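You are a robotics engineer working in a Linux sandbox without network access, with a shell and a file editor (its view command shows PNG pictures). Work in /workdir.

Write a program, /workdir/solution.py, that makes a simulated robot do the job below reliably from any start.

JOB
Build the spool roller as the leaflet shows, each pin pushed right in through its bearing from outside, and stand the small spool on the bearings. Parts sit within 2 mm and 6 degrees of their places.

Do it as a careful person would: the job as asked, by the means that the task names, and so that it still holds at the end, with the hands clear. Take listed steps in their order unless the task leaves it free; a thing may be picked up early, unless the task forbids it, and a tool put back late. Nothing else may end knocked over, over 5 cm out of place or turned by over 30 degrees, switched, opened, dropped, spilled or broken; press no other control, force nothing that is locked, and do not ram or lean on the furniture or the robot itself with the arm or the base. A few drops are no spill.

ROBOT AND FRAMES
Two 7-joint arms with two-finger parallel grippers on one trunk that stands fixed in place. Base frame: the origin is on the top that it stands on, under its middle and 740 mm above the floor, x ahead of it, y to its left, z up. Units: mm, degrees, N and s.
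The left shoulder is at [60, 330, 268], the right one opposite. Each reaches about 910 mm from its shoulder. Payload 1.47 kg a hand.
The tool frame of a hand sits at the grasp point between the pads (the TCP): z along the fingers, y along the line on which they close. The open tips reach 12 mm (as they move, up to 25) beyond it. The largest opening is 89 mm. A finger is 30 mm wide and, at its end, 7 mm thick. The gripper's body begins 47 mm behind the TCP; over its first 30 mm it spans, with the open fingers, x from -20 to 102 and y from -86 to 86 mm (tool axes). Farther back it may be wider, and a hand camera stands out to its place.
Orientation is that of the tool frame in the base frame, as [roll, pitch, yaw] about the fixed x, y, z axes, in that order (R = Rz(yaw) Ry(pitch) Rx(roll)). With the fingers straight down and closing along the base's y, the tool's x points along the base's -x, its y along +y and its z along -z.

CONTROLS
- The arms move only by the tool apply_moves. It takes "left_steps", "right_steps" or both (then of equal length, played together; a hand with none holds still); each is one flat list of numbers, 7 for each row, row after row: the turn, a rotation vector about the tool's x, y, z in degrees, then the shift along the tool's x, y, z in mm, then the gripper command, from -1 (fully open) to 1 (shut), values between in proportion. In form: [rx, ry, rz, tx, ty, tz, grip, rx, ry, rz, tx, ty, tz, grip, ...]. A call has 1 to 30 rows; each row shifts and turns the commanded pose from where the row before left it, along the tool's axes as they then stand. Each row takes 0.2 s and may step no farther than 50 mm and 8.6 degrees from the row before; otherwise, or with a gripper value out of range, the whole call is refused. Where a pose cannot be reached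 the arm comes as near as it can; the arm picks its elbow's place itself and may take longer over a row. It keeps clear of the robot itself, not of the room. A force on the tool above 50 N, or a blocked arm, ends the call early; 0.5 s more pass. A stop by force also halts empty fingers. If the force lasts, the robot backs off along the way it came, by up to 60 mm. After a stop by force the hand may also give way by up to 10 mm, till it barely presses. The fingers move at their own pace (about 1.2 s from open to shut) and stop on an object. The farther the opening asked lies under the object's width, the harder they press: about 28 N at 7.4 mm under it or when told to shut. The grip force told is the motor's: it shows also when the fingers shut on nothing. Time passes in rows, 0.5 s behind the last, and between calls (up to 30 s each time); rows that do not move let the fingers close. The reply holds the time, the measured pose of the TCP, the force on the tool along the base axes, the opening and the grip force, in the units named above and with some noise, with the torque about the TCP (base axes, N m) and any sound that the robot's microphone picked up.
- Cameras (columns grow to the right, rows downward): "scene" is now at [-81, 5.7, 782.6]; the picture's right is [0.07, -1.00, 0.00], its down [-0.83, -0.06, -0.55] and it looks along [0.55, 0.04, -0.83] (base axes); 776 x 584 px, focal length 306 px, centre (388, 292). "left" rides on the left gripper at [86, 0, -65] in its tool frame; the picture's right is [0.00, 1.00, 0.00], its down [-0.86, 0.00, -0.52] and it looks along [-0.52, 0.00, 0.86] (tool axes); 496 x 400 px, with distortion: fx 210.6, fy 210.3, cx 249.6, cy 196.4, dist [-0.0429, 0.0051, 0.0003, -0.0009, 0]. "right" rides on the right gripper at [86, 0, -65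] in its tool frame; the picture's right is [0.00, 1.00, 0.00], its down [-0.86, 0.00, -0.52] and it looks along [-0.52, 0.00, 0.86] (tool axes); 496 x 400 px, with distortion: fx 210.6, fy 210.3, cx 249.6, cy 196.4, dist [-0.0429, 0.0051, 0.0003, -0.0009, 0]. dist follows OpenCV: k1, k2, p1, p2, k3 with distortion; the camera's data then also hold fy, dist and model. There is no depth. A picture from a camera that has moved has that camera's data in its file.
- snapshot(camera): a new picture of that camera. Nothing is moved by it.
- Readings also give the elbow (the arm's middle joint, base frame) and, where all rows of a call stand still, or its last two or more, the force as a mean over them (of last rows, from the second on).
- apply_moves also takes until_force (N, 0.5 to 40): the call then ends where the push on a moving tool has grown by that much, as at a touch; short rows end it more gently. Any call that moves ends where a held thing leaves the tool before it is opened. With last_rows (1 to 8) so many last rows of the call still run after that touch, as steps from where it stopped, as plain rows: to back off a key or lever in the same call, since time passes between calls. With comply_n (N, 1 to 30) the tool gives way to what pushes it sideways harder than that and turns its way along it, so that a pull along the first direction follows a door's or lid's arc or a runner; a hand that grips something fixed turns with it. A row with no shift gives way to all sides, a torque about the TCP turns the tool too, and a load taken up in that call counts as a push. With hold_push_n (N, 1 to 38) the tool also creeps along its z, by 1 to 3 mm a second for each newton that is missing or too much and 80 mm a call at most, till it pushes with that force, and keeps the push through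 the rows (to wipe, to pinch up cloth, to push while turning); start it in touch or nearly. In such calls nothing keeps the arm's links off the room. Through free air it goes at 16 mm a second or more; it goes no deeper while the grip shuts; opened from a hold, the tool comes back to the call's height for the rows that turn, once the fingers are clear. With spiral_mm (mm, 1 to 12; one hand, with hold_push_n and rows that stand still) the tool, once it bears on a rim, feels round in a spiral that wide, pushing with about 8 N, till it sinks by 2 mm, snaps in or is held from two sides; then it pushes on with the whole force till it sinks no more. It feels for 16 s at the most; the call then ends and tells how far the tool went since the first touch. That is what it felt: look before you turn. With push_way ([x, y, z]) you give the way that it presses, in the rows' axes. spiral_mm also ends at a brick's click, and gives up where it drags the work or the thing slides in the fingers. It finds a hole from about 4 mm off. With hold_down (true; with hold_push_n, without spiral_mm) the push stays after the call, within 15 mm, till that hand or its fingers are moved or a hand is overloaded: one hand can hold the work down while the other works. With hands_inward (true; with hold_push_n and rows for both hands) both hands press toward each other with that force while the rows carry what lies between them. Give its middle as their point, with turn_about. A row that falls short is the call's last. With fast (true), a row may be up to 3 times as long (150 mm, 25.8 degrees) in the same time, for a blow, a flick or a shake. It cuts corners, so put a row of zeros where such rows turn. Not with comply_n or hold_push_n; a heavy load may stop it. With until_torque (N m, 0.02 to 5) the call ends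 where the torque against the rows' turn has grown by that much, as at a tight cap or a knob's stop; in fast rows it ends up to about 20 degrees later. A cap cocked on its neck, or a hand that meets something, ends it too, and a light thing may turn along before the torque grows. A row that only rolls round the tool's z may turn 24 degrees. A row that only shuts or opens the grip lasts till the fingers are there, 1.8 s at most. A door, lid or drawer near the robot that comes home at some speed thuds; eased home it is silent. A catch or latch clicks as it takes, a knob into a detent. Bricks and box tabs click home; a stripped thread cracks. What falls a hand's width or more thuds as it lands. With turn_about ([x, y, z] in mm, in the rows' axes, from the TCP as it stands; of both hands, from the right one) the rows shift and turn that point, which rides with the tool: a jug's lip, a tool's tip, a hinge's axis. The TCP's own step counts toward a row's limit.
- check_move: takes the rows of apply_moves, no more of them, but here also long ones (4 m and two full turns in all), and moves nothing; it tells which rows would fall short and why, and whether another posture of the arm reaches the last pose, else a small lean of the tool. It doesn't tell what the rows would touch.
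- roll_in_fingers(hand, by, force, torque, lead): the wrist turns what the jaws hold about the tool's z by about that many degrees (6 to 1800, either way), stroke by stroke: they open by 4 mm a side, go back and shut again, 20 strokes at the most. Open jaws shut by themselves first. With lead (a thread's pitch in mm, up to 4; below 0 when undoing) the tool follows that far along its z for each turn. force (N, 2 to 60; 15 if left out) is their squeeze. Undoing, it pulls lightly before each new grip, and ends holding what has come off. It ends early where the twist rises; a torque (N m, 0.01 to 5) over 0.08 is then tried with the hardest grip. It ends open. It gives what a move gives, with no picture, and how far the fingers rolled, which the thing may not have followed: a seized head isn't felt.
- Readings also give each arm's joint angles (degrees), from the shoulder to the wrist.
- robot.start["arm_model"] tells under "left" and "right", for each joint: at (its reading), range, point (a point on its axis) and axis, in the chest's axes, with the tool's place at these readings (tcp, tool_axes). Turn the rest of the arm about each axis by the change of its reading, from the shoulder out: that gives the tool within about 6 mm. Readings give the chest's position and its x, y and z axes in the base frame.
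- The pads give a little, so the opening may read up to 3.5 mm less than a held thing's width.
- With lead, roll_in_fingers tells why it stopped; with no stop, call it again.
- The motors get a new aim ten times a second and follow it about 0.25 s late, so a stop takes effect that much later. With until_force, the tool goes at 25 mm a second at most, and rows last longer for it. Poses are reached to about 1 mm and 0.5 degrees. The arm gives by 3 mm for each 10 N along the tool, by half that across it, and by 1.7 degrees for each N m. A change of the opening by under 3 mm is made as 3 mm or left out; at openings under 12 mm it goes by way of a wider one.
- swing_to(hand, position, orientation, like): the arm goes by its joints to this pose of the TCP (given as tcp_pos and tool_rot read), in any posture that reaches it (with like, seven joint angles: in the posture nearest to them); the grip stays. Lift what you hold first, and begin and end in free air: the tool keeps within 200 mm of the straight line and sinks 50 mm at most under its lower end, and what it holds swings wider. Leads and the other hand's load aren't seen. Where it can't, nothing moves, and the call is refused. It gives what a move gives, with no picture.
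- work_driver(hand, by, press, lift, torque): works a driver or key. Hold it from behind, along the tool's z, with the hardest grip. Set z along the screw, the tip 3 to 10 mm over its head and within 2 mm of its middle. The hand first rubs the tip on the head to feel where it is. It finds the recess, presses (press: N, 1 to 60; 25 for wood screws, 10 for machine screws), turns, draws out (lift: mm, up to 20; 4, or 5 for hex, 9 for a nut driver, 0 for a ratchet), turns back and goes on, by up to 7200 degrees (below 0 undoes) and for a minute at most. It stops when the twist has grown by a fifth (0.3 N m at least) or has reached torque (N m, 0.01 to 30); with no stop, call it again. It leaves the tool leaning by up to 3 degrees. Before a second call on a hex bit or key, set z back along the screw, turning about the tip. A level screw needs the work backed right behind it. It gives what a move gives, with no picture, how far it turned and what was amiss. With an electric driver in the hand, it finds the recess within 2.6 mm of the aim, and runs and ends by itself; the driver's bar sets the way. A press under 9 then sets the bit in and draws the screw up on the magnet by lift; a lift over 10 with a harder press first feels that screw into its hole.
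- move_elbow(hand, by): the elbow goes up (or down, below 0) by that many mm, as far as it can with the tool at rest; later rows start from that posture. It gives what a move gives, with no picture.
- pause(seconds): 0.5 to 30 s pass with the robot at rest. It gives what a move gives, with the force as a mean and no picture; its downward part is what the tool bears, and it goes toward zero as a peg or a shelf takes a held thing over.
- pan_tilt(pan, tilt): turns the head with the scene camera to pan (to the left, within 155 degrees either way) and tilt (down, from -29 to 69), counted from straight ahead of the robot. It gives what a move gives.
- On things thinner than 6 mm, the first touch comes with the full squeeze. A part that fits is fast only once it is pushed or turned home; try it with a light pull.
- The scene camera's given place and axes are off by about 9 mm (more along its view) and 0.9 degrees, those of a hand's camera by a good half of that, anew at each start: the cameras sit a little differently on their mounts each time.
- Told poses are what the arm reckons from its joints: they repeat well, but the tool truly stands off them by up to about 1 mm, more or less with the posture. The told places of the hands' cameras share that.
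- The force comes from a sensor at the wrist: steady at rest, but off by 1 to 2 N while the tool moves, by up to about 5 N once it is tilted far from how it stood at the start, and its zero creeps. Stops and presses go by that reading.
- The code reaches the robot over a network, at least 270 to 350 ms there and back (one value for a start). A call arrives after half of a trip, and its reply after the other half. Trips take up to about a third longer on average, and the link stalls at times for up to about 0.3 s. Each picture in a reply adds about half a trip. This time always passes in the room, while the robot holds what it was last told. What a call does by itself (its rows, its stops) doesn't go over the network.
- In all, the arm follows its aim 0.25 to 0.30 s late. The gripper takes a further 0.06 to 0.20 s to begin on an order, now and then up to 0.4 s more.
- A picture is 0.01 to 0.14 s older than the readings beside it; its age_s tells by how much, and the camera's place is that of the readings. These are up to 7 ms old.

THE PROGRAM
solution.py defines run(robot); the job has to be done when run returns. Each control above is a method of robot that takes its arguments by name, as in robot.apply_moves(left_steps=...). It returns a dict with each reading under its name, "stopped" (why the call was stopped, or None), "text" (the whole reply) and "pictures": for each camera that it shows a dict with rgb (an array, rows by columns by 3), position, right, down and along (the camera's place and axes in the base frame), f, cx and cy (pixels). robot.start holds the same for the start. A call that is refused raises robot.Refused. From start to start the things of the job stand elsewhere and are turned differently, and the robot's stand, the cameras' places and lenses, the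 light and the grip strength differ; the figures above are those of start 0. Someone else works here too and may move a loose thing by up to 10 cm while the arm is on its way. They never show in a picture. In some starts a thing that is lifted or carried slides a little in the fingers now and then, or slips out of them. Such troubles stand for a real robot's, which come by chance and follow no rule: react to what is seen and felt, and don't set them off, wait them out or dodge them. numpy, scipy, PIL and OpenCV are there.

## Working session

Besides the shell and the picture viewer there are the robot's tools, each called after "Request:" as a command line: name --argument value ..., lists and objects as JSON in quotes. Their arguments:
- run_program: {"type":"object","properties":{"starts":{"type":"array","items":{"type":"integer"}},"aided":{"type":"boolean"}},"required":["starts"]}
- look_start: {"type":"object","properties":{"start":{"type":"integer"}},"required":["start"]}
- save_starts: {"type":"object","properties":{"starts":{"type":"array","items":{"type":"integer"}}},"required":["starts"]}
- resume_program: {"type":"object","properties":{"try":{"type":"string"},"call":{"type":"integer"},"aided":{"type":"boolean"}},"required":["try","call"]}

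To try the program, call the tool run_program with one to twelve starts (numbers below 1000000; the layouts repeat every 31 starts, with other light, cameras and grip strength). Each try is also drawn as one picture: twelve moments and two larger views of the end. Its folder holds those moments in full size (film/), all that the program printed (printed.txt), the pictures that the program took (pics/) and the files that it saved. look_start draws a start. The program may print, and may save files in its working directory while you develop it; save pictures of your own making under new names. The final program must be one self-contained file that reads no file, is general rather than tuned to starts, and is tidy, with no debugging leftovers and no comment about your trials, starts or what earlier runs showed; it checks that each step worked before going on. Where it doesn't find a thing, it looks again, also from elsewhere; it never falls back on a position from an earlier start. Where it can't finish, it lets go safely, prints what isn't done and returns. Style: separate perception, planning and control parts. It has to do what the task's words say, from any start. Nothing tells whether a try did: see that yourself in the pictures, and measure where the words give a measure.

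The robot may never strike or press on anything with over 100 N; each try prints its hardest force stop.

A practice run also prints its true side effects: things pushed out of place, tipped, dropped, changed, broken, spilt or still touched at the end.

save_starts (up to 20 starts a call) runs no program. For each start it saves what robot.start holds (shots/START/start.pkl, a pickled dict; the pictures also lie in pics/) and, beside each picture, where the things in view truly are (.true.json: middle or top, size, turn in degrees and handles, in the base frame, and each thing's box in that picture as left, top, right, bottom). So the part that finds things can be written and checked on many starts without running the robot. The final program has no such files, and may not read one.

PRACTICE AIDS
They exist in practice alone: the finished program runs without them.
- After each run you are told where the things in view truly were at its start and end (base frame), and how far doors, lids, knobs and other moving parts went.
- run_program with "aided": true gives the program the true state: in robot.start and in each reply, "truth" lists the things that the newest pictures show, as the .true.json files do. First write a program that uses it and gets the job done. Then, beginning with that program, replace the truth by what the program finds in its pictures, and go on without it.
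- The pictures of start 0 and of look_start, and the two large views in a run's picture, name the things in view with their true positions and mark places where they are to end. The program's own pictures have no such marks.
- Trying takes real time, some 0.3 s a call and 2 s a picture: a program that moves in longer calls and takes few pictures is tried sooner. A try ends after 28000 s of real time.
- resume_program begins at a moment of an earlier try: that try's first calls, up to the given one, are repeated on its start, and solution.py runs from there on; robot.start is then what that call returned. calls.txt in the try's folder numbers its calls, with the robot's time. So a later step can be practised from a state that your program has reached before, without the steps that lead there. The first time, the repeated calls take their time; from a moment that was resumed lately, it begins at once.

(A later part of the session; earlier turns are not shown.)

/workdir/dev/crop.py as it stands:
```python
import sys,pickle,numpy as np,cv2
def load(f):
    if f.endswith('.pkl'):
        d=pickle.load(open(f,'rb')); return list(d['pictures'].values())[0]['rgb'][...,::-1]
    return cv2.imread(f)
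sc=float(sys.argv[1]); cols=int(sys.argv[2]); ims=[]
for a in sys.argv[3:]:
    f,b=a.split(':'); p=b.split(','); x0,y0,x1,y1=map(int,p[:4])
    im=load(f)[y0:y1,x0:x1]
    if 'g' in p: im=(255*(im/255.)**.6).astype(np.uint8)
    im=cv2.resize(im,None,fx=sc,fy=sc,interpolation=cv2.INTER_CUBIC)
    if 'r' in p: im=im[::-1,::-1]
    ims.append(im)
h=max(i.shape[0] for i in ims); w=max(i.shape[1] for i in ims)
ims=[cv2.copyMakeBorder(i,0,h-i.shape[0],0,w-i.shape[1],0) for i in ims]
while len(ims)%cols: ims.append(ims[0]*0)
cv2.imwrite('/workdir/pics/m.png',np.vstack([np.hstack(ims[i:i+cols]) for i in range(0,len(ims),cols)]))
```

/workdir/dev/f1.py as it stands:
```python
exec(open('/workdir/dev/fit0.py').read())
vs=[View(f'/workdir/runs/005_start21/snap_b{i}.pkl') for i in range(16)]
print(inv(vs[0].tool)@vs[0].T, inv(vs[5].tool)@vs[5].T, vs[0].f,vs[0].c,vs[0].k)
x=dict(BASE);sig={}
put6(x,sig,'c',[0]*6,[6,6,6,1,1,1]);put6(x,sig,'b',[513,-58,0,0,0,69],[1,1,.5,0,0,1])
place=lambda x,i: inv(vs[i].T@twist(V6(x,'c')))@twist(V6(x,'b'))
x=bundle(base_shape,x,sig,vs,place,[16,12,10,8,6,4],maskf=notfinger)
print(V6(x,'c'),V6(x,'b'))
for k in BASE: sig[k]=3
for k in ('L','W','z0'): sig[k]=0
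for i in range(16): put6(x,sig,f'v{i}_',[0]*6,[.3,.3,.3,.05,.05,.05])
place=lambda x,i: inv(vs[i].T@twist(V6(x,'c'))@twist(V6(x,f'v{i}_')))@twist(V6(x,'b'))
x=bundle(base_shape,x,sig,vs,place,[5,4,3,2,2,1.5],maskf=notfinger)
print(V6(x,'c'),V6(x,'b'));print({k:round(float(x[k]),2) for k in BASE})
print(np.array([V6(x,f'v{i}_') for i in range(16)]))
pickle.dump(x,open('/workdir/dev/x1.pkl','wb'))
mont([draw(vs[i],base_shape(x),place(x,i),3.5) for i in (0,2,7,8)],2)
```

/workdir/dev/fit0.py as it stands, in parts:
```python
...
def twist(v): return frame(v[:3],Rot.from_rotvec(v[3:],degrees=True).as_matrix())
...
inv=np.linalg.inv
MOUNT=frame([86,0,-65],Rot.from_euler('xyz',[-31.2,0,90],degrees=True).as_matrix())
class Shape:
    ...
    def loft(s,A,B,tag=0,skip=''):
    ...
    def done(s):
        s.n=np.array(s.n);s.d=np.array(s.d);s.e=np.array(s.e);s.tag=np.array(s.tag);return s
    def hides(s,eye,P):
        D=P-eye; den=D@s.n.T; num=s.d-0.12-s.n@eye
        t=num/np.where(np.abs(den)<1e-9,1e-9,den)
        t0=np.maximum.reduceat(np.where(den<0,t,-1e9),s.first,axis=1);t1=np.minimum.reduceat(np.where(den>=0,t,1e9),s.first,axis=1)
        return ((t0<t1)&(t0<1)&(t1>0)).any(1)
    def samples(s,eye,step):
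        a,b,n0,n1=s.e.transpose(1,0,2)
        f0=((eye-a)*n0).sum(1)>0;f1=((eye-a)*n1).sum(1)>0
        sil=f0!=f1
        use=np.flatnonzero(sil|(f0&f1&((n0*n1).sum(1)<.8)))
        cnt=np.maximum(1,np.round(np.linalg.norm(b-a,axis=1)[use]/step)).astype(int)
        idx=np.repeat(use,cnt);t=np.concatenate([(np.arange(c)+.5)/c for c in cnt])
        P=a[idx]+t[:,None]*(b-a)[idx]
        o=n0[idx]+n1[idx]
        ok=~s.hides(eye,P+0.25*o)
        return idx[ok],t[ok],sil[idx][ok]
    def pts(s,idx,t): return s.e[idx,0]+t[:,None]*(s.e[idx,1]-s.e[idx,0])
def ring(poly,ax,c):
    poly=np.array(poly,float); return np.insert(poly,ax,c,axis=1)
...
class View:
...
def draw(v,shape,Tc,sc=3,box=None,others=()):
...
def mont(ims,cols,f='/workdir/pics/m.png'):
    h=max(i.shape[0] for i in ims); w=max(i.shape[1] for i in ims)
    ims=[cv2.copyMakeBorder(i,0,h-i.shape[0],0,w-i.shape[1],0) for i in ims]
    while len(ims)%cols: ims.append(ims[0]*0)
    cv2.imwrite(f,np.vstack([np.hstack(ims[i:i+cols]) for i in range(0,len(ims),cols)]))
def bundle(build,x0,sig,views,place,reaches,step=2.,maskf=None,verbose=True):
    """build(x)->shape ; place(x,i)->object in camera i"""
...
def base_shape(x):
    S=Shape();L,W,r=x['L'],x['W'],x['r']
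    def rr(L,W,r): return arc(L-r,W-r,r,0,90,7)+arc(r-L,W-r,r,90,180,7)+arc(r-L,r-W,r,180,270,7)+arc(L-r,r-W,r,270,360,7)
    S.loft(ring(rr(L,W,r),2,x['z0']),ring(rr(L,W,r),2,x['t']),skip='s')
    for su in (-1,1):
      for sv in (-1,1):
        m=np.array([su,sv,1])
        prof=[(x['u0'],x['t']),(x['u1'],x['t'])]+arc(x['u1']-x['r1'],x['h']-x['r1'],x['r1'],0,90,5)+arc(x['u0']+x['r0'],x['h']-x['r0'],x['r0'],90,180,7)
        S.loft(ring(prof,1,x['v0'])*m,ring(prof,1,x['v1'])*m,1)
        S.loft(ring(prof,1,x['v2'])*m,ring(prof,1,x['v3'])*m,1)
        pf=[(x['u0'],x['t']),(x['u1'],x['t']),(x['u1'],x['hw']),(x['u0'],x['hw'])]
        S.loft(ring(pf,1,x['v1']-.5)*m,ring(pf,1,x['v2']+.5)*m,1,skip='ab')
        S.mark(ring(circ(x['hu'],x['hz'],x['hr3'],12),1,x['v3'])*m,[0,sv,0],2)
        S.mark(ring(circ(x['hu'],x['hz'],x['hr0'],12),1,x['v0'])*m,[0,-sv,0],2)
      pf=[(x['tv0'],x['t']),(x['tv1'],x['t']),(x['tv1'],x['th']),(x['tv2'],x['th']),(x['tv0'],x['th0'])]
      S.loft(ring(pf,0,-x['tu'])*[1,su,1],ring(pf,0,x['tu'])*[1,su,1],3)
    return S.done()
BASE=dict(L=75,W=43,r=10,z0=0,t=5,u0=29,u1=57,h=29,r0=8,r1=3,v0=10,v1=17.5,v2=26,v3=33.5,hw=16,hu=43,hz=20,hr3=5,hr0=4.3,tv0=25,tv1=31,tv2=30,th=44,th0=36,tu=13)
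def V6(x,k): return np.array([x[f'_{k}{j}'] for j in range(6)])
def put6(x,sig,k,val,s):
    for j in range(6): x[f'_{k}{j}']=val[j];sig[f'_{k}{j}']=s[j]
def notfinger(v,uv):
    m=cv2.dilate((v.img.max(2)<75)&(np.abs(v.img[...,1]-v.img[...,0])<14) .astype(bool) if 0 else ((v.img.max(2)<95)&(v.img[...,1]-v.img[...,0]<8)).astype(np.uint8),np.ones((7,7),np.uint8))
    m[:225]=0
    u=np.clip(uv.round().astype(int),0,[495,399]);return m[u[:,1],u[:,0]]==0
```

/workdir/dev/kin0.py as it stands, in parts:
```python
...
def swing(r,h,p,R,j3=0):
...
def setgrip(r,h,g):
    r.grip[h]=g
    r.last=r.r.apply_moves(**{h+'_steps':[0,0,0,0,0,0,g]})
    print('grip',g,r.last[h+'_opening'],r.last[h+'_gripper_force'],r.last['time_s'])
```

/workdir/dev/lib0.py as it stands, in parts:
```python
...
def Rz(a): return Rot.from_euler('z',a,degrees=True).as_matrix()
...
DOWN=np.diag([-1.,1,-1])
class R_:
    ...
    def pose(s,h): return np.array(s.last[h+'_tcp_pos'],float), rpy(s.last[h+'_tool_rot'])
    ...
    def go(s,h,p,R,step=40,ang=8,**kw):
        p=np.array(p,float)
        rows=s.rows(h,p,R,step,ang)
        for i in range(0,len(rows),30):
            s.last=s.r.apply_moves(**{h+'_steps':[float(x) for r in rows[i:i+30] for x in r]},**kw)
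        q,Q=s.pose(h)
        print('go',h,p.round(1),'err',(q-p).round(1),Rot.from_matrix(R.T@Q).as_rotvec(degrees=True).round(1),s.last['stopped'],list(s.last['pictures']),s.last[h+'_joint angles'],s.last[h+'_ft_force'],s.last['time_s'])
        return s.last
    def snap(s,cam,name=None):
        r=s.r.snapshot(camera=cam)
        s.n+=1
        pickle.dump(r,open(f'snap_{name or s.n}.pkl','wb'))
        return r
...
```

View /workdir/pics/m.png

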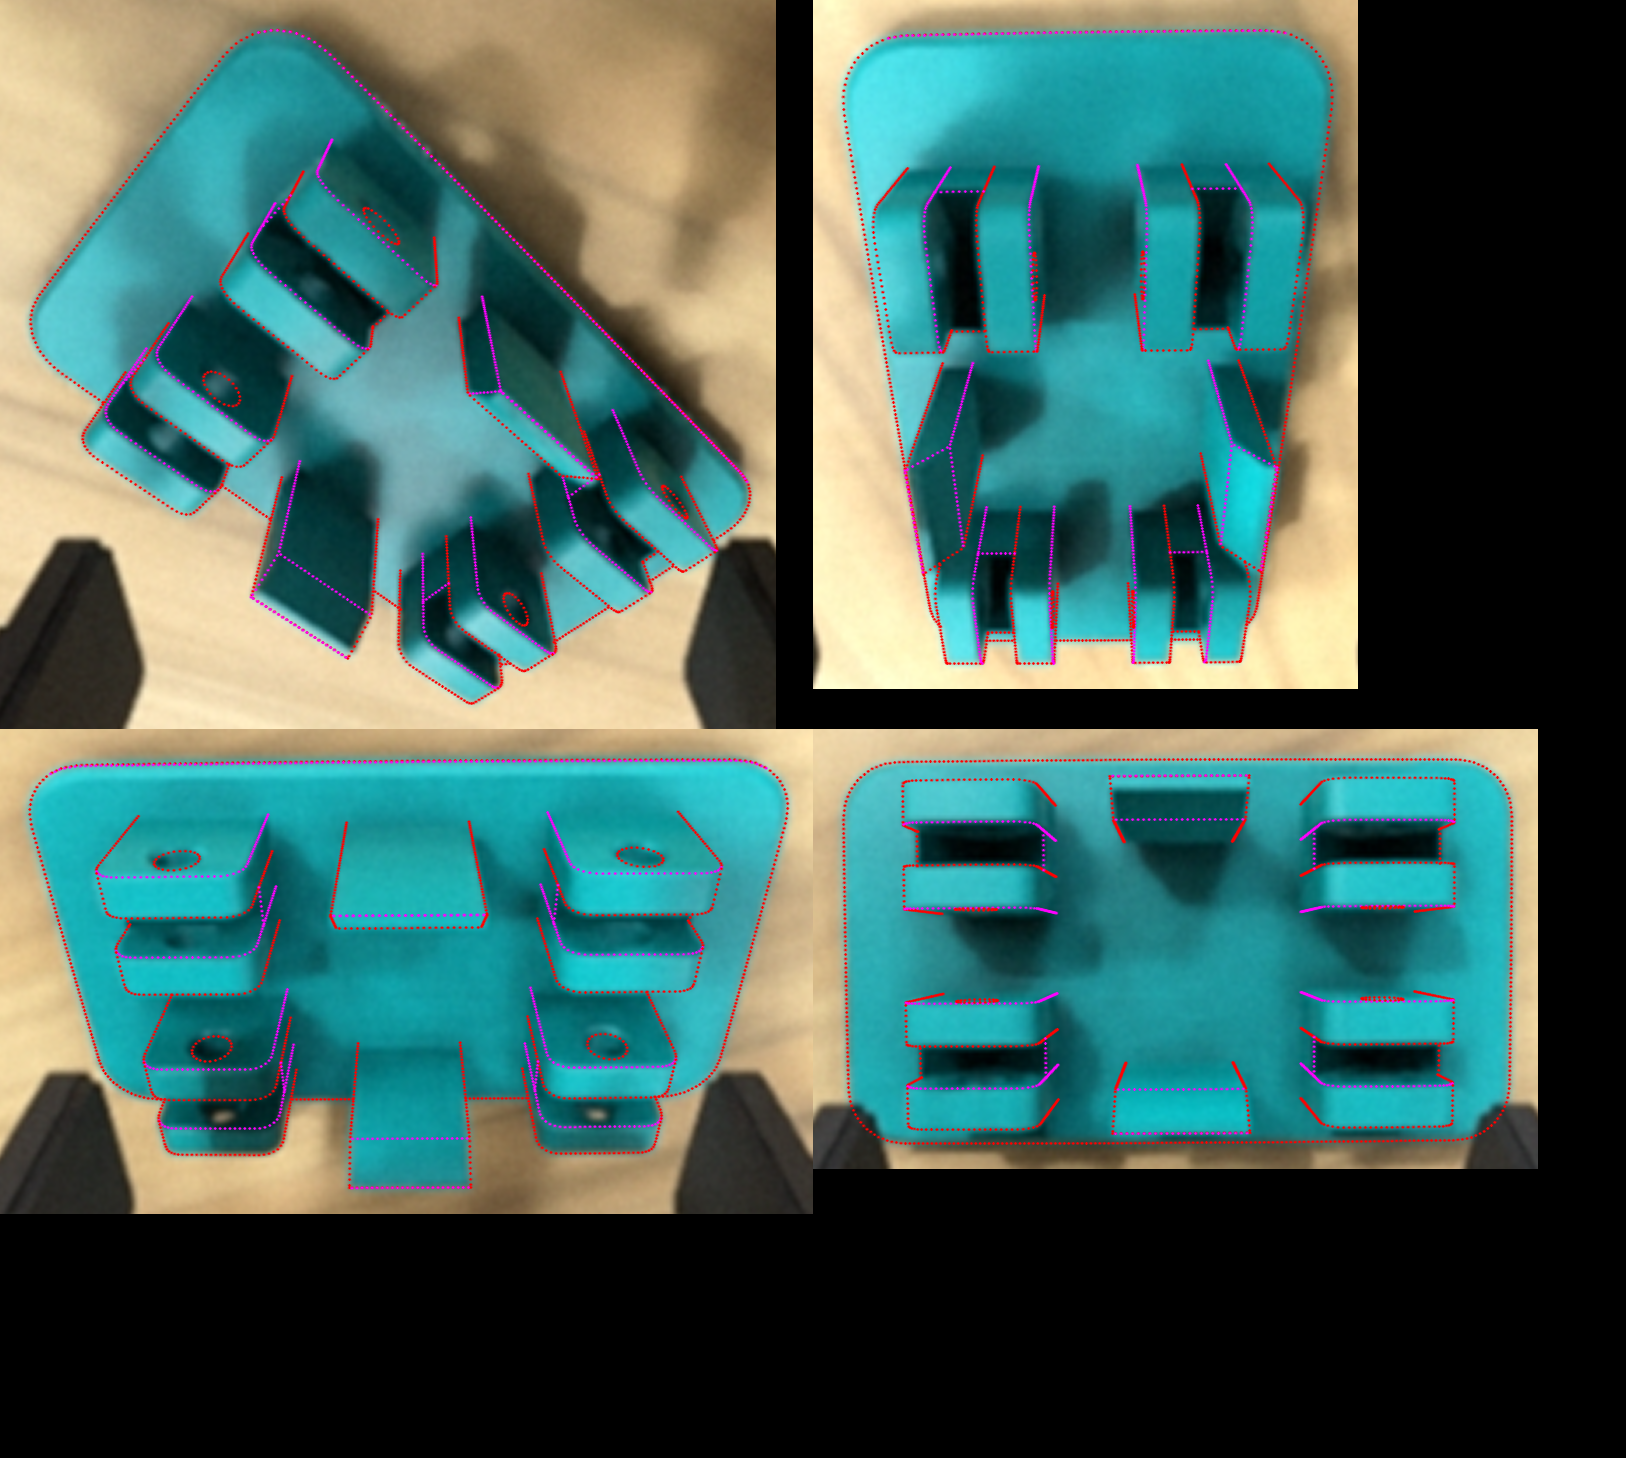

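```bash
cd /workdir; python3 - <<'E'
s=open('/workdir/dev/fit0.py').read()
s=s.replace("""    S.loft(ring(rr(L,W,r),2,x['z0']),ring(rr(L,W,r),2,x['t']),skip='s')""","""    c=x['pc']
    S.loft(ring(rr(L,W,r),2,x['z0']),ring(rr(L,W,r),2,x['t']-c),skip='sb')
    S.loft(ring(rr(L,W,r),2,x['t']-c),ring(rr(L-c,W-c,r-c),2,x['t']),skip='sab')
    n0=len(S.e);S2=Shape();S2.loft(ring(rr(L,W,r),2,x['z0']),ring(rr(L,W,r),2,x['t']-c),skip='sa')
    for e in S2.e: S.e.append(e);S.tag.append(9)""")
s=s.replace("use=np.flatnonzero(sil|(f0&f1&((n0*n1).sum(1)<.8)))","use=np.flatnonzero(sil|(f0&f1&((n0*n1).sum(1)<.8)&(s.tag!=9)))")
s=s.replace("BASE=dict(L=75,W=43,r=10,z0=0,t=5,u0=29,u1=57,h=29,r0=8,r1=3,v0=10,v1=17.5,v2=26,v3=33.5,hw=16,hu=43,hz=20,hr3=5,hr0=4.3,tv0=25,tv1=31,tv2=30,th=44,th0=36,tu=13)",
"BASE=dict(L=75,W=43,r=12,z0=0,t=6,pc=.5,u0=27,u1=53,h=33,r0=4,r1=4,v0=9,v1=17,v2=25,v3=33,hw=22,hu=40,hz=26.7,hr3=4.5,hr0=4.3,tv0=24.6,tv1=31,tv2=29,th=44,th0=38,tu=12)")
open('/workdir/dev/fit0.py','w').write(s)
s=open('/workdir/dev/f1.py').read()
s=s.replace("('L','W','z0')","('z0','t')").replace("(0,2,7,8)","(3,6,9,12)").replace("3.5)","4)")
open('/workdir/dev/f1.py','w').write(s)
E
python3 dev/f1.py | head -16
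cat dev/lib0.py dev/kin0.py > solution.py; cat >> solution.py <<'E'
def run(robot):
    r=R_(robot)
    T={}
    for t in robot.start['truth']: T.setdefault(t['name'],[]).append(t)
    b=T['roller base'][0]; c=np.array(b['centre']); 
    yaw=b['yaw']-90
    swing(r,'left',[450,200,350],Rz(180)@DOWN)
    for j,az in enumerate((180,270,120)):
        swing(r,'right',c+[0,0,150],Rz(yaw+az)@DOWN)
        r.go('right',c+[0,0,50],Rz(yaw+az)@DOWN); print(r.last['right_tcp_pos']); q=r.snap('right',f'b{j}'); 
        r.last=robot.pause(seconds=0.5); print(r.last['right_tcp_pos'],q['pictures']['right']['position']-r.pose('right')[1]@[86,0,-65])
        r.go('right',c+[0,0,150],Rz(yaw+az)@DOWN)
    yaw=T['roller parts tray'][0]['yaw']-90
    i=0
    for c in (np.array(T['skate bearing'][1]['centre']),np.array(T['axle pin'][2]['centre'])):
      c[2]=0
      for az in (90,135,180,225,270):
        R=Rz(yaw+az)@DOWN
        swing(r,'right',c+[0,0,130],R)
        r.go('right',c+[0,0,52 if i<10 else 25]-R[:,0]*0,R); r.snap('right',f't{i}'); i+=1
        r.go('right',c+[0,0,52 if i<10 else 40]-R[:,0]*50,R); r.snap('right',f't{i}'); i+=1
        r.go('right',c+[0,0,130],R)
    swing(r,'right',[620,-150,150],Rz(180)@DOWN)
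    r.go('right',[600,-150,40],Rz(180)@DOWN)
    for j,g in enumerate((-1,-0.5,0,0.5,0.66,0.84,1)):
        setgrip(r,'right',g); r.snap('right',f'g{j}')
    for g in (1,.84,.66,.3,0,-.5,-1):
        setgrip(r,'right',g)
        r.go('right',[600,-150,32],Rz(180)@DOWN)
        r.last=robot.apply_moves(right_steps=[0,0,0,0,0,1,g]*28,until_force=4)
        print(r.last['stopped'],r.last['right_tcp_pos'],r.last['right_ft_force'])
        r.last=robot.pause(seconds=1)
        print('touch',r.last['right_opening'],r.last['right_tcp_pos'],r.last['right_ft_force'])
        r.go('right',[600,-150,40],Rz(180)@DOWN)
E
```

```text
[[  0.    -0.86  -0.52  86.  ]
 [  1.     0.     0.    -0.  ]
 [ -0.    -0.52   0.86 -65.  ]
 [  0.     0.     0.     1.  ]] [[  0.    -0.86  -0.52  86.  ]
 [  1.     0.     0.     0.  ]
 [ -0.    -0.52   0.86 -65.  ]
 [  0.     0.     0.     1.  ]] [210.6 210.3] [249.6 196.4] [-0.04  0.01  0.   -0.    0.  ]
16 15359 med 0.774 inl 0.48
12 15586 med 0.532 inl 0.59
10 15563 med 0.503 inl 0.61
8 15495 med 0.474 inl 0.63
6 15430 med 0.451 inl 0.66
4 15295 med 0.421 inl 0.69
[-0.24  2.18 -5.34  0.12 -0.16 -0.08] [513.22 -58.99   0.83   0.     0.    69.31]
5 15384 med 0.304 inl 0.75
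4 14630 med 0.283 inl 0.78
```

View /workdir/pics/m.png

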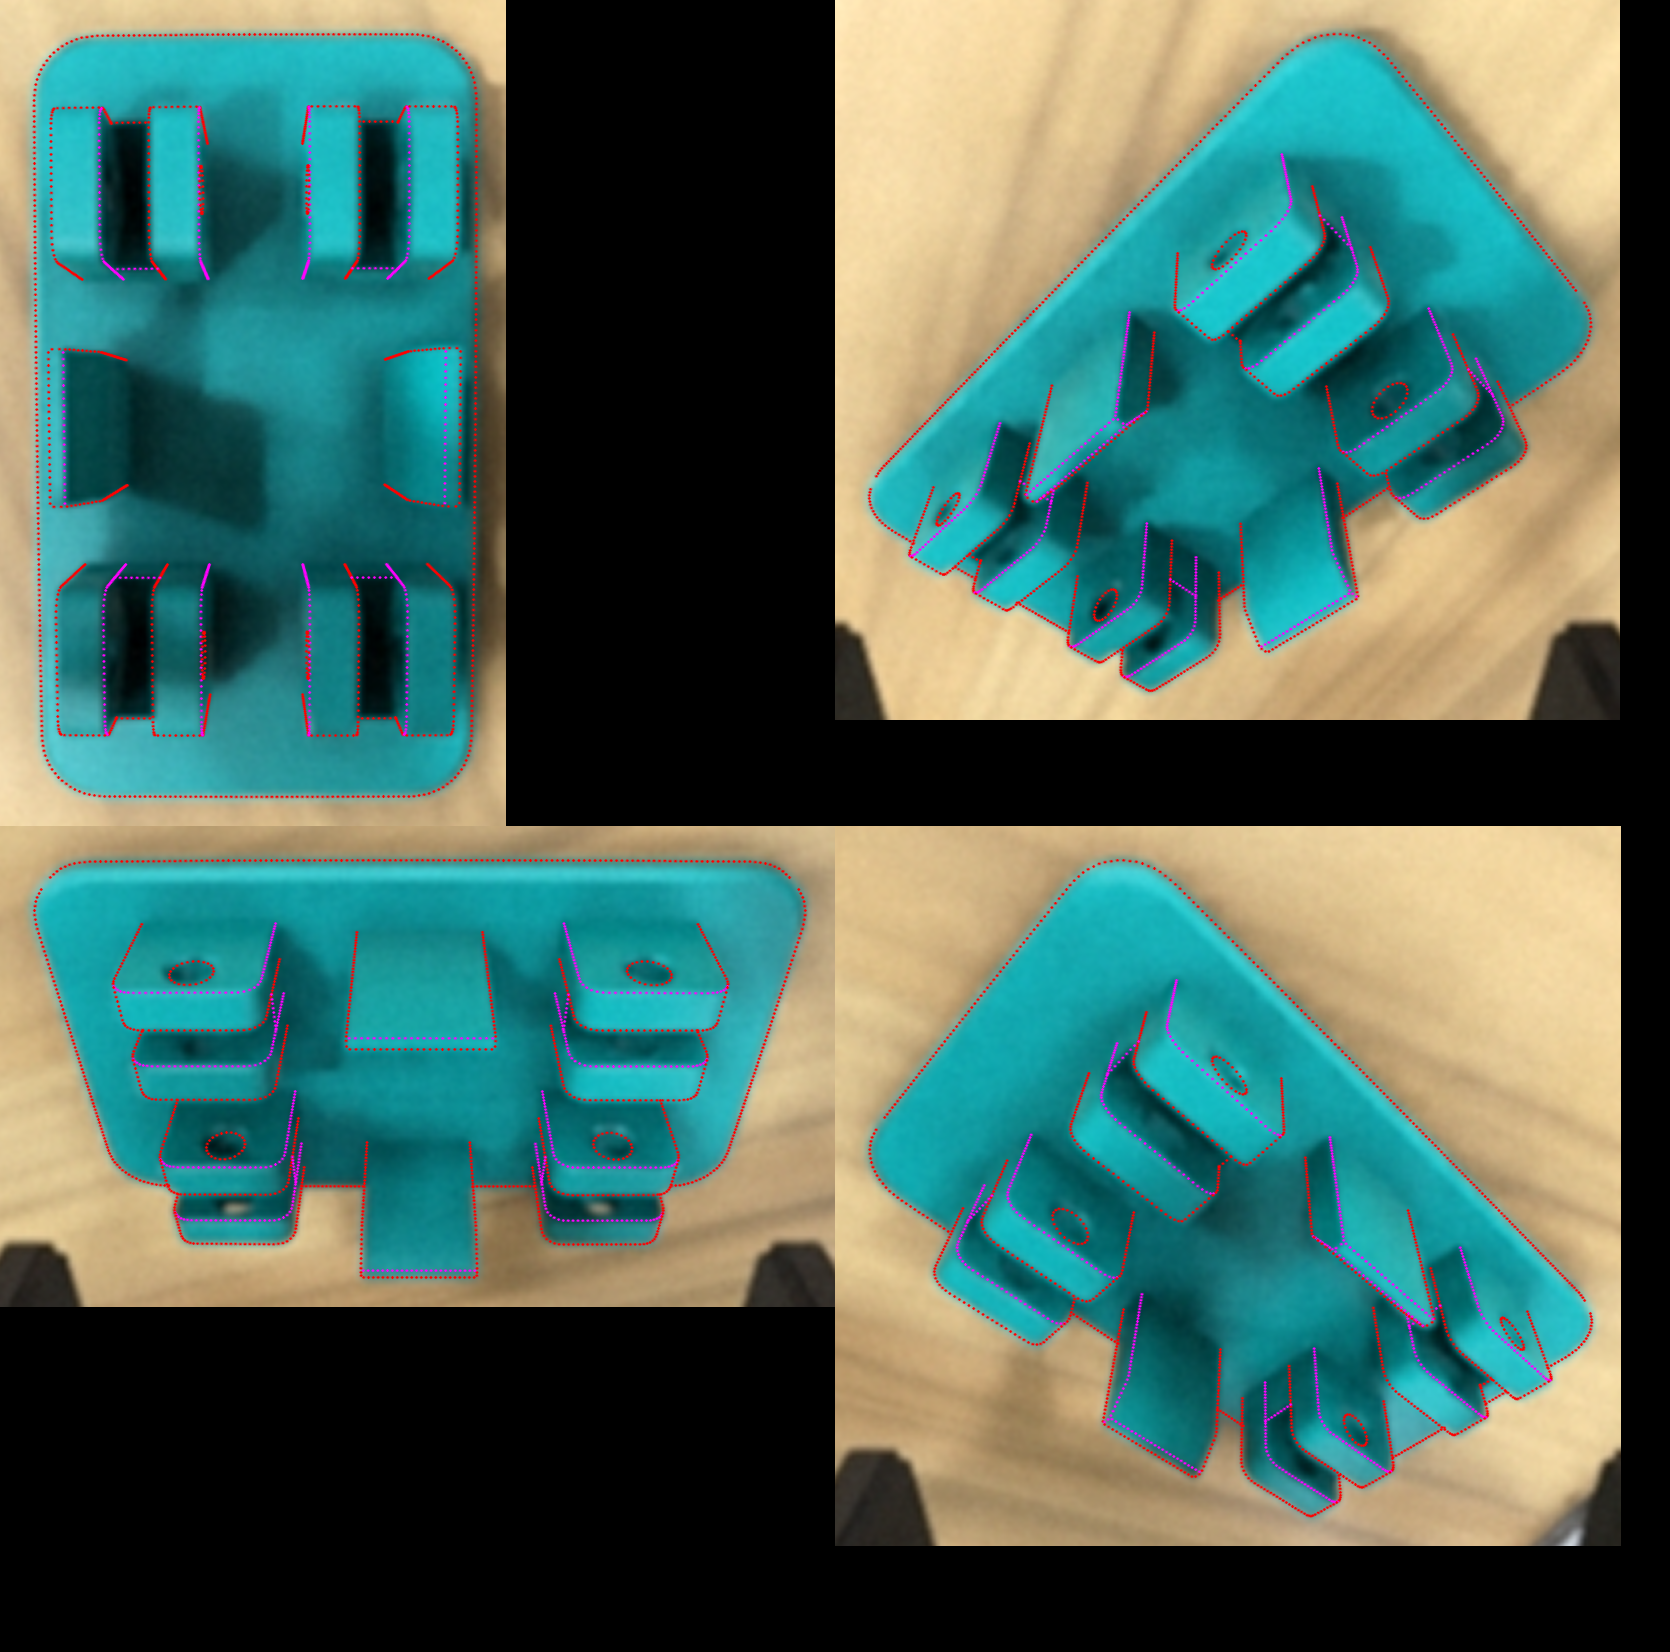

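Request:
run_program --starts '[21]' --aided true

```text
start 21: the program ran to its end; ended at 186 s after 127 calls; force stops 0; side effects: none; picture: runs/006_start21/film.png
truly, at the start (base frame, mm): roller base middle [513.0, -58.0, 22.0], turned 69.0 degrees; skate bearing middle [399.0, -402.0, 21.0], turned 92.0 degrees; axle pin middle [494.0, -399.0, 11.0], turned 92.0 degrees; skate bearing middle [397.0, -346.0, 21.0], turned 92.0 degrees; axle pin middle [492.0, -343.0, 11.0], turned 92.0 degrees; skate bearing middle [395.0, -290.0, 21.0], turned 92.0 degrees; axle pin middle [480.0, -287.0, 11.0], turned 92.0 degrees; skate bearing middle [393.0, -234.0, 21.0], turned 92.0 degrees; axle pin middle [478.0, -231.0, 11.0], turned 92.0 degrees; small spool middle [462.0, 244.0, 76.0], turned 111.0 degrees; leaflet middle [194.0, -47.0, 133.0], turned 96.0 degrees; roller parts tray middle [446.0, -317.0, 9.0], turned 92.0 degrees; small spool tray middle [462.0, 244.0, 8.0], turned 111.0 degrees
truly, at the end (base frame, mm): roller base middle [513.0, -58.0, 22.0], turned 69.0 degrees; skate bearing middle [399.0, -402.0, 21.0], turned 92.0 degrees; axle pin middle [494.0, -399.0, 11.0], turned 92.0 degrees; skate bearing middle [397.0, -346.0, 21.0], turned 92.0 degrees; axle pin middle [493.0, -347.0, 11.0], turned 93.0 degrees; skate bearing middle [395.0, -290.0, 21.0], turned 92.0 degrees; axle pin middle [480.0, -287.0, 11.0], turned 92.0 degrees; skate bearing middle [393.0, -234.0, 21.0], turned 92.0 degrees; axle pin middle [470.0, -227.0, 11.0], turned 105.0 degrees; small spool middle [462.0, 244.0, 76.0], turned 111.0 degrees; roller parts tray middle [446.0, -317.0, 9.0], turned 92.0 degrees; small spool tray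 middle [462.0, 244.0, 8.0], turned 111.0 degrees; leaflet middle [194.0, -47.0, 133.0], turned 96.0 degrees
e row's line, as far along as the tool got [600.0, -149.3, 25.8] [0.2, -0.3, 0.6]
touch 14.8 [599.9, -149.2, 25.8] [0.0, -0.2, 0.3]
go right [ 600. -150.   40.] err [ 0.1 -0.4  0. ] [-0.2 -0.1 -0.1] None [] [18.3, 33.0, 0.1, 104.1, -0.4, 43.0, 18.7] [-0.1, -0.2, 0.1] 148.1
grip 0.3 30.8 0.1 149.5
go right [ 600. -150.   32.] err [-0.8 -0.6 -0.4] [-0.2 -0.1 -0.1] None [] [18.3, 33.9, 0.1, 104.3, -0.4, 42.0, 18.7] [0.1, -0.3, -0.1] 150.6
stopped in row 9 (right hand): the force on the tool changed by as much as was asked; the commanded pose now lies on the row's line, as far along as the tool got [599.8, -150.1, 25.4] [0.0, -0.2, 0.5]
touch 30.8 [599.8, -150.0, 25.4] [0.1, 0.0, 0.2]
go right [ 600. -150.   40.] err [ 0.  -0.2 -0.2] [-0.2 -0.   0.4] None [] [18.4, 33.1, 0.1, 104.0, -0.3, 43.0, 19.1] [0.3, 0.0, 0.1] 156.2
grip 0 44.9 0.0 157.7
go right [ 600. -150.   32.] err [-0.5 -0.1  0.2] [ 0.3 -0.1 -0.1] None [] [18.0, 33.7, 0.5, 104.4, 0.0, 41.8, 18.2] [0.0, 0.0, 0.1] 158.8
stopped in row 12 (right hand): the force on the tool changed by as much as was asked; the commanded pose now lies on the row's line, as far along as the tool got [599.8, -149.7, 24.3] [-0.1, -0.2, 0.6]
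touch 44.9 [599.9, -149.7, 24.3] [0.1, -0.1, 0.6]
go right [ 600. -150.   40.] err [-0.8 -0.1 -0.8] [-0.2 -0.1 -0.1] None [] [18.3, 33.0, 0.2, 104.2, -0.4, 42.9, 18.7] [-0.1, 0.2, 0.1] 164.8
grip -0.5 66.8 0.1 166.2
go right [ 600. -150.   32.] err [ 0.7 -0.1  0. ] [ 0.2  0.4 -0.1] None [] [18.0, 33.7, 0.4, 104.6, -0.2, 41.2, 18.3] [-0.1, 0.1, 0.2] 167.2
stopped in row 16 (right hand): the force on the tool changed by as much as was asked; the commanded pose now lies on the row's line, as far along as the tool got [600.5, -149.8, 20.1] [-0.2, -0.2, 1.0]
touch 66.8 [600.6, -149.7, 20.2] [-0.2, -0.2, 0.7]
go right [ 600. -150.   40.] err [ 0.2 -0.3 -0.2] [ 0.2 -0.1  0.4] None [] [18.0, 33.0, 0.4, 104.1, 0.0, 42.8, 18.7] [-0.1, 0.2, 0.0] 174.2
grip -1 88.7 0.1 175.6
go right [ 600. -150.   32.] err [0.8 0.1 0. ] [-0.3 -0.1 -0.1] None [] [18.3, 34.1, 0.2, 103.8, -0.5, 42.3, 18.7] [0.1, -0.1, 0.4] 176.7
stopped in row 24 (right hand): the force on the tool changed by as much as was asked; the commanded pose now lies on the row's line, as far along as the tool got [600.9, -149.6, 12.8] [0.1, -0.3, 0.6]
touch 88.7 [600.9, -150.6, 12.9] [0.0, -0.1, 0.5]
go right [ 600. -150.   40.] err [-1.   0.5 -0.2] [-0.1  0.1 -0.2] None [] [18.2, 32.8, 0.4, 104.5, -0.4, 42.6, 18.6] [-0.1, 0.0, -0.2] 185.3
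```

```bash
cd /workdir; python3 dev/f1.py | sed -n 21,22p; grep -v '^swing\|^go' runs/006_start21/printed.txt | cut -c1-200 | grep -v '^stopped'; B=runs/006_start21; python3 dev/crop.py 4 3 $B/snap_t{1,3,5}.pkl:185,100,315,210,g,r $B/snap_t{11,13,15}.pkl:185,110,315,220,r
```

```text
[-0.21  1.39 -2.42 -0.08 -0.17 -0.01] [513.14 -58.98   3.11   0.     0.    69.23]
{'L': 73.77, 'W': 42.12, 'r': 11.68, 'z0': 0.0, 't': 6.0, 'pc': 2.45, 'u0': 26.94, 'u1': 52.13, 'h': 29.59, 'r0': 3.82, 'r1': 3.87, 'v0': 8.85, 'v1': 16.82, 'v2': 24.74, 'v3': 32.49, 'hw': 18.72, 'hu': 39.25, 'hz': 23.48, 'hr3': 3.85, 'hr0': 3.98, 'tv0': 24.31, 'tv1': 30.64, 'tv2': 28.42, 'th': 39.67, 'th0': 31.8, 'tu': 11.81}
[513.5, -58.0, 72.7]
[513.2, -58.2, 72.4] [513.06563895 -57.84565909  72.15029624]
[512.7, -58.2, 71.9]
[512.5, -58.3, 72.3] [511.7500323  -57.39429564  72.20059598]
[512.8, -57.7, 72.1]
[512.6, -58.0, 72.3] [511.95077784 -58.03650174  72.10029898]
grip -1 88.7 0.1 111.8
grip -0.5 66.8 0.1 113.8
grip 0 44.9 0.1 115.6
grip 0.5 21.9 0.1 117.7
grip 0.66 14.8 0.1 119.5
grip 0.84 8.0 0.0 121.2
grip 1 0.0 22.4 122.9
grip 1 0.0 22.6 124.4
touch 0.0 [599.8, -150.1, 24.7] [-0.1, -0.2, 0.2]
grip 0.84 8.0 0.0 133.3
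touch 8.0 [600.3, -149.6, 25.4] [0.3, -0.2, 0.5]
grip 0.66 14.8 0.0 141.6
touch 14.8 [599.9, -149.2, 25.8] [0.0, -0.2, 0.3]
grip 0.3 30.8 0.1 149.5
touch 30.8 [599.8, -150.0, 25.4] [0.1, 0.0, 0.2]
grip 0 44.9 0.0 157.7
touch 44.9 [599.9, -149.7, 24.3] [0.1, -0.1, 0.6]
grip -0.5 66.8 0.1 166.2
touch 66.8 [600.6, -149.7, 20.2] [-0.2, -0.2, 0.7]
grip -1 88.7 0.1 175.6
touch 88.7 [600.9, -150.6, 12.9] [0.0, -0.1, 0.5]
```

View /workdir/pics/m.png

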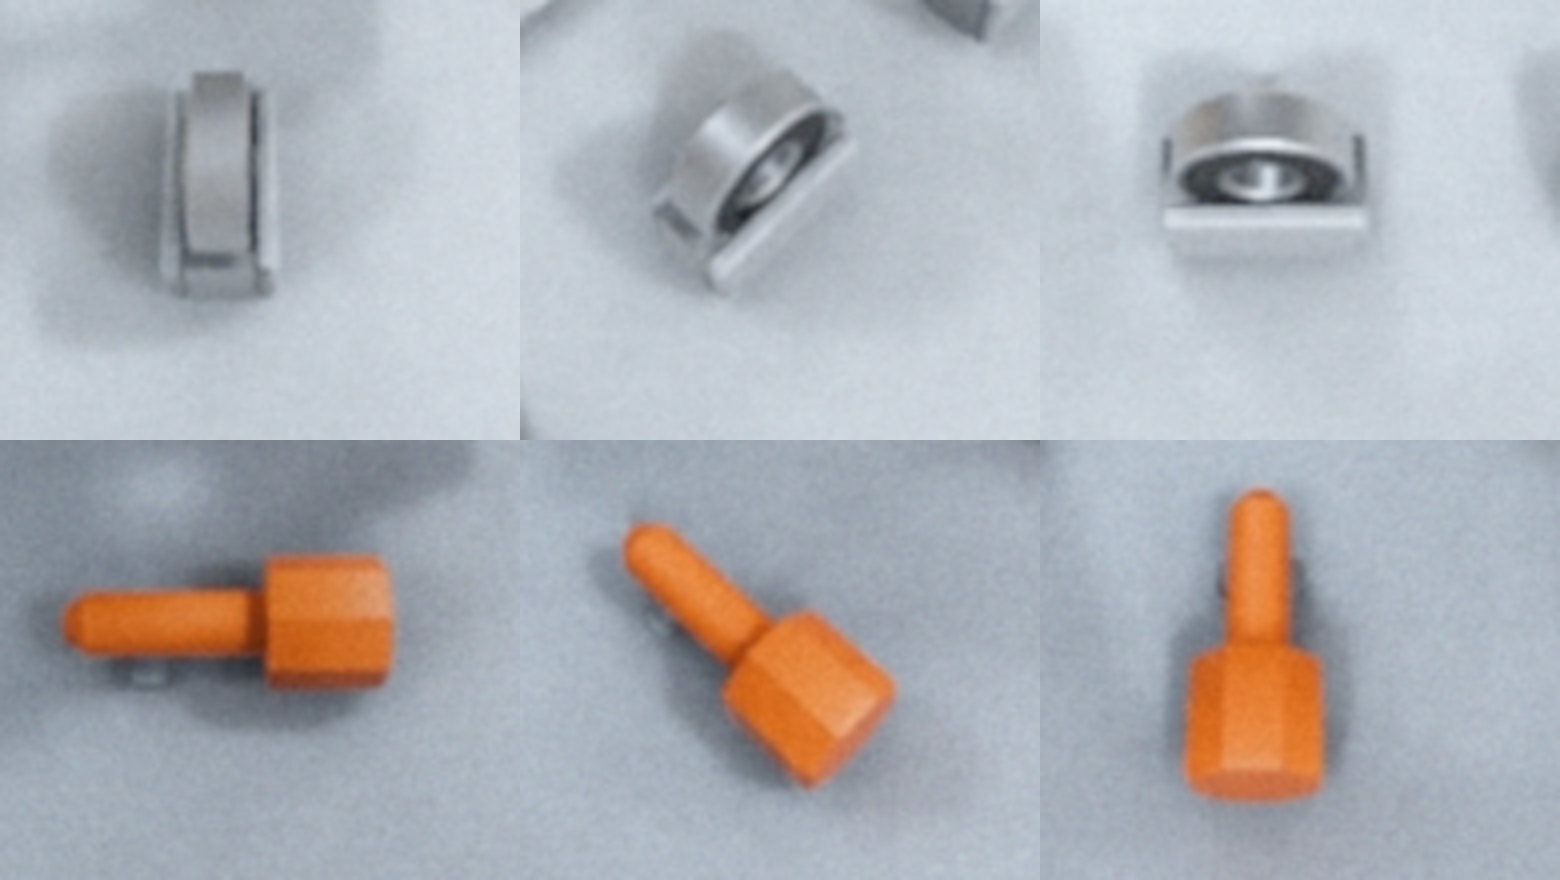

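```bash
cd /workdir; B=runs/006_start21; python3 dev/crop.py 5 2 $B/snap_g0.pkl:70,215,225,355,g $B/snap_g2.pkl:120,205,275,345,g $B/snap_g4.pkl:170,205,325,345,g $B/snap_g6.pkl:170,205,325,345,g
```

```text
(no output)
```

View /workdir/pics/m.png

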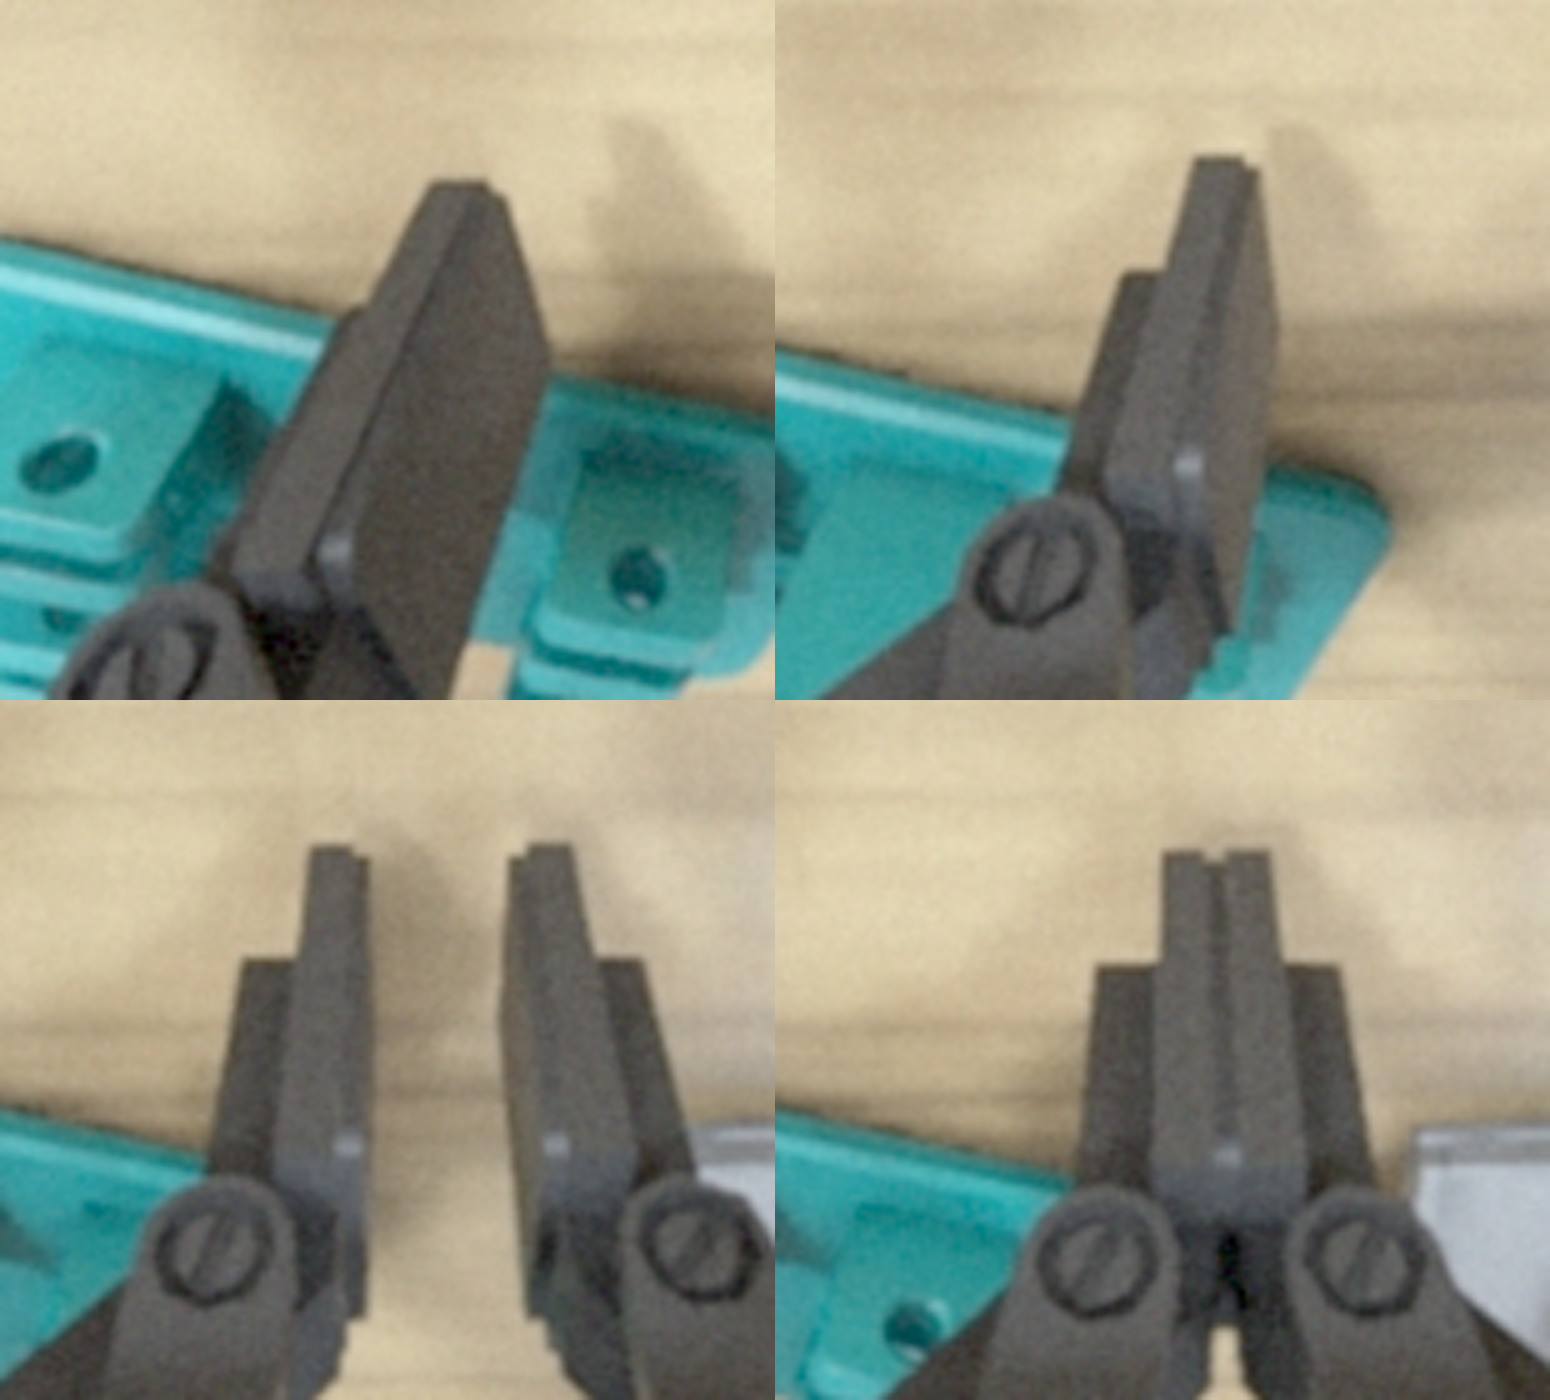

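```bash
cd /workdir; cat >> dev/fit0.py <<'E'
def boxs(S,x0,x1,y0,y1,z0,z1,tag=0,skip=''):
    pf=[(x0,y0),(x1,y0),(x1,y1),(x0,y1)]
    S.loft(ring(pf,2,z0),ring(pf,2,z1),tag,skip)
FING=dict(fx=16,fp=15,ft=2,fb=6,fr=12,frx=8,frz=14,fpz=.7,ftip=25,fl=55,fa=8,fw=0)
def finger_shape(x,w):
    S=Shape();w=w/2+x['fw'];tip=x['ftip']-x['fl']+np.sqrt(x['fl']**2-(w-x['fa'])**2)
    for s in (-1,1):
        boxs(S,-x['fp'],x['fp'],s*w,s*(w+x['ft']+.3),tip-32,tip-x['fpz'],9,'a')
        boxs(S,-x['fx'],x['fx'],s*(w+x['ft']),s*(w+x['fb']),tip-32,tip,9,'a')
        boxs(S,-x['frx'],x['frx'],s*(w+x['fb']-1),s*(w+x['fr']),tip-32,tip-x['frz'],9,'a')
    S.done()
    o=S.samples
    def samples(eye,step):
        idx,t,sil=o(eye,min(step,1.))
        P=S.pts(idx,t);d=P-eye;d/=np.linalg.norm(d,axis=1)[:,None]
        nn=S.e[idx,2]+S.e[idx,3];nn-=d*(nn*d).sum(1)[:,None];nn/=np.linalg.norm(nn,axis=1)[:,None]
        ok=~S.hides(eye,P+.5*nn+d*100)
        return idx[ok],t[ok],sil[ok]
    S.samples=samples
    return S
E
cat > dev/f2.py <<'E'
exec(open('/workdir/dev/fit0.py').read())
OP=[88.7,66.8,44.9,21.9,14.8,8.0]
items=[]
for i in range(16): items.append((View(f'/workdir/runs/005_start21/snap_b{i}.pkl'),'c','b',None))
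for i in range(3): items.append((View(f'/workdir/runs/006_start21/snap_b{i}.pkl'),'d','b',None))
for i in (1,2,3,4): items.append((View(f'/workdir/runs/004_start2/snap_b{i}.pkl'),'e','g',None))
items.append((View(f'/workdir/runs/006_start21/snap_g0.pkl'),'d','b',None))
nb=len(items)
for i in range(6):
    items.append((View(f'/workdir/runs/005_start21/snap_g{i}.pkl'),'c',None,OP[i]))
    items.append((View(f'/workdir/runs/006_start21/snap_g{i}.pkl'),'d',None,OP[i]))
for i in (1,3): items.append((View(f'/workdir/runs/004_start2/snap_b{i}.pkl'),'e',None,88.9))
x={**BASE,**FING};x.update(z0=2,t=7,h=34,hz=27.5,hw=22.7,th0=36);sig={}
for k in 'cde': put6(x,sig,k,[0]*6,[6,6,6,1,1,1])
x.update(_c1=1.5,_c2=-4)
put6(x,sig,'b',[513,-58.5,0,0,0,69.2],[1,1,.5,0,0,1]);put6(x,sig,'g',[499,46,0,0,0,98],[1,1,.5,0,0,1])
for i in range(nb): put6(x,sig,f'v{i}_',[0]*6,[0]*6)
def build(x):
    b=base_shape(x);c={}
    return [b if it[2] else c.setdefault(it[3],None) or c.__setitem__(it[3],finger_shape(x,it[3])) or c[it[3]] for it in items]
def place(x,i):
    v,c,o,w=items[i]
    if o is None: return inv(MOUNT@twist(V6(x,c)))
    return inv(v.T@twist(V6(x,c))@twist(V6(x,f'v{i}_')))@twist(V6(x,o))
vs=[it[0] for it in items]
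for it in items: it[0].isf=it[2] is None
mf=lambda v,uv: np.ones(len(uv),bool) if v.isf else notfinger(v,uv)
x=bundle(build,x,sig,vs,place,[16,12,8,6,4],maskf=mf)
for k in {**BASE,**FING}: sig[k]=2
for k in ('L','W','th','t'): sig[k]=0
sig['ftip']=.3
for i in range(nb): put6(x,sig,f'v{i}_',[0]*6,[.25,.25,.25,.05,.05,.05])
x=bundle(build,x,sig,vs,place,[4,3,2,2,1.5,1.5],maskf=mf)
for k in 'cdebg':print(k,V6(x,k))
print({k:round(float(x[k]),2) for k in {**BASE,**FING}})
pickle.dump(x,open('/workdir/dev/x2.pkl','wb'))
sh=build(x)
mont([draw(vs[i],sh[i],place(x,i),4) for i in (nb,nb+5,nb+9,nb+12)],2)
E
time python3 dev/f2.py
```

```text
16 25938 med 0.937 inl 0.43
12 26002 med 0.644 inl 0.53
8 25830 med 0.565 inl 0.58
6 25688 med 0.521 inl 0.6
4 25446 med 0.481 inl 0.64
4 25429 med 0.265 inl 0.78
3 25404 med 0.238 inl 0.82
2 25323 med 0.225 inl 0.85
2 25941 med 0.226 inl 0.85
1.5 25578 med 0.213 inl 0.86
1.5 25557 med 0.214 inl 0.86
c [-0.27  1.57 -4.81 -0.02 -0.17  0.  ]
d [-3.82 -5.49 -3.44  0.04 -0.36  0.3 ]
e [ 3.17 -0.59  0.42  0.02 -0.17 -0.17]
b [513.08 -58.65  -0.5    0.     0.    69.23]
g [498.36  45.42  -0.56   0.     0.    97.68]
{'L': 75.0, 'W': 43.0, 'r': 12.21, 'z0': 6.15, 't': 7.0, 'pc': -0.0, 'u0': 27.23, 'u1': 52.86, 'h': 33.83, 'r0': 4.01, 'r1': 3.93, 'v0': 8.99, 'v1': 17.02, 'v2': 25.1, 'v3': 32.92, 'hw': 22.89, 'hu': 39.77, 'hz': 27.4, 'hr3': 4.0, 'hr0': 4.0, 'tv0': 24.63, 'tv1': 31.06, 'tv2': 28.83, 'th': 44.0, 'th0': 36.16, 'tu': 11.96, 'fx': 14.71, 'fp': 14.78, 'ft': -0.02, 'fb': 6.99, 'fr': 13.63, 'frx': 7.81, 'frz': 10.36, 'fpz': -0.06, 'ftip': 23.56, 'fl': 54.83, 'fa': 9.06, 'fw': 0.19}
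real	0m14.843s
user	0m21.298s
sys	0m0.424s
```

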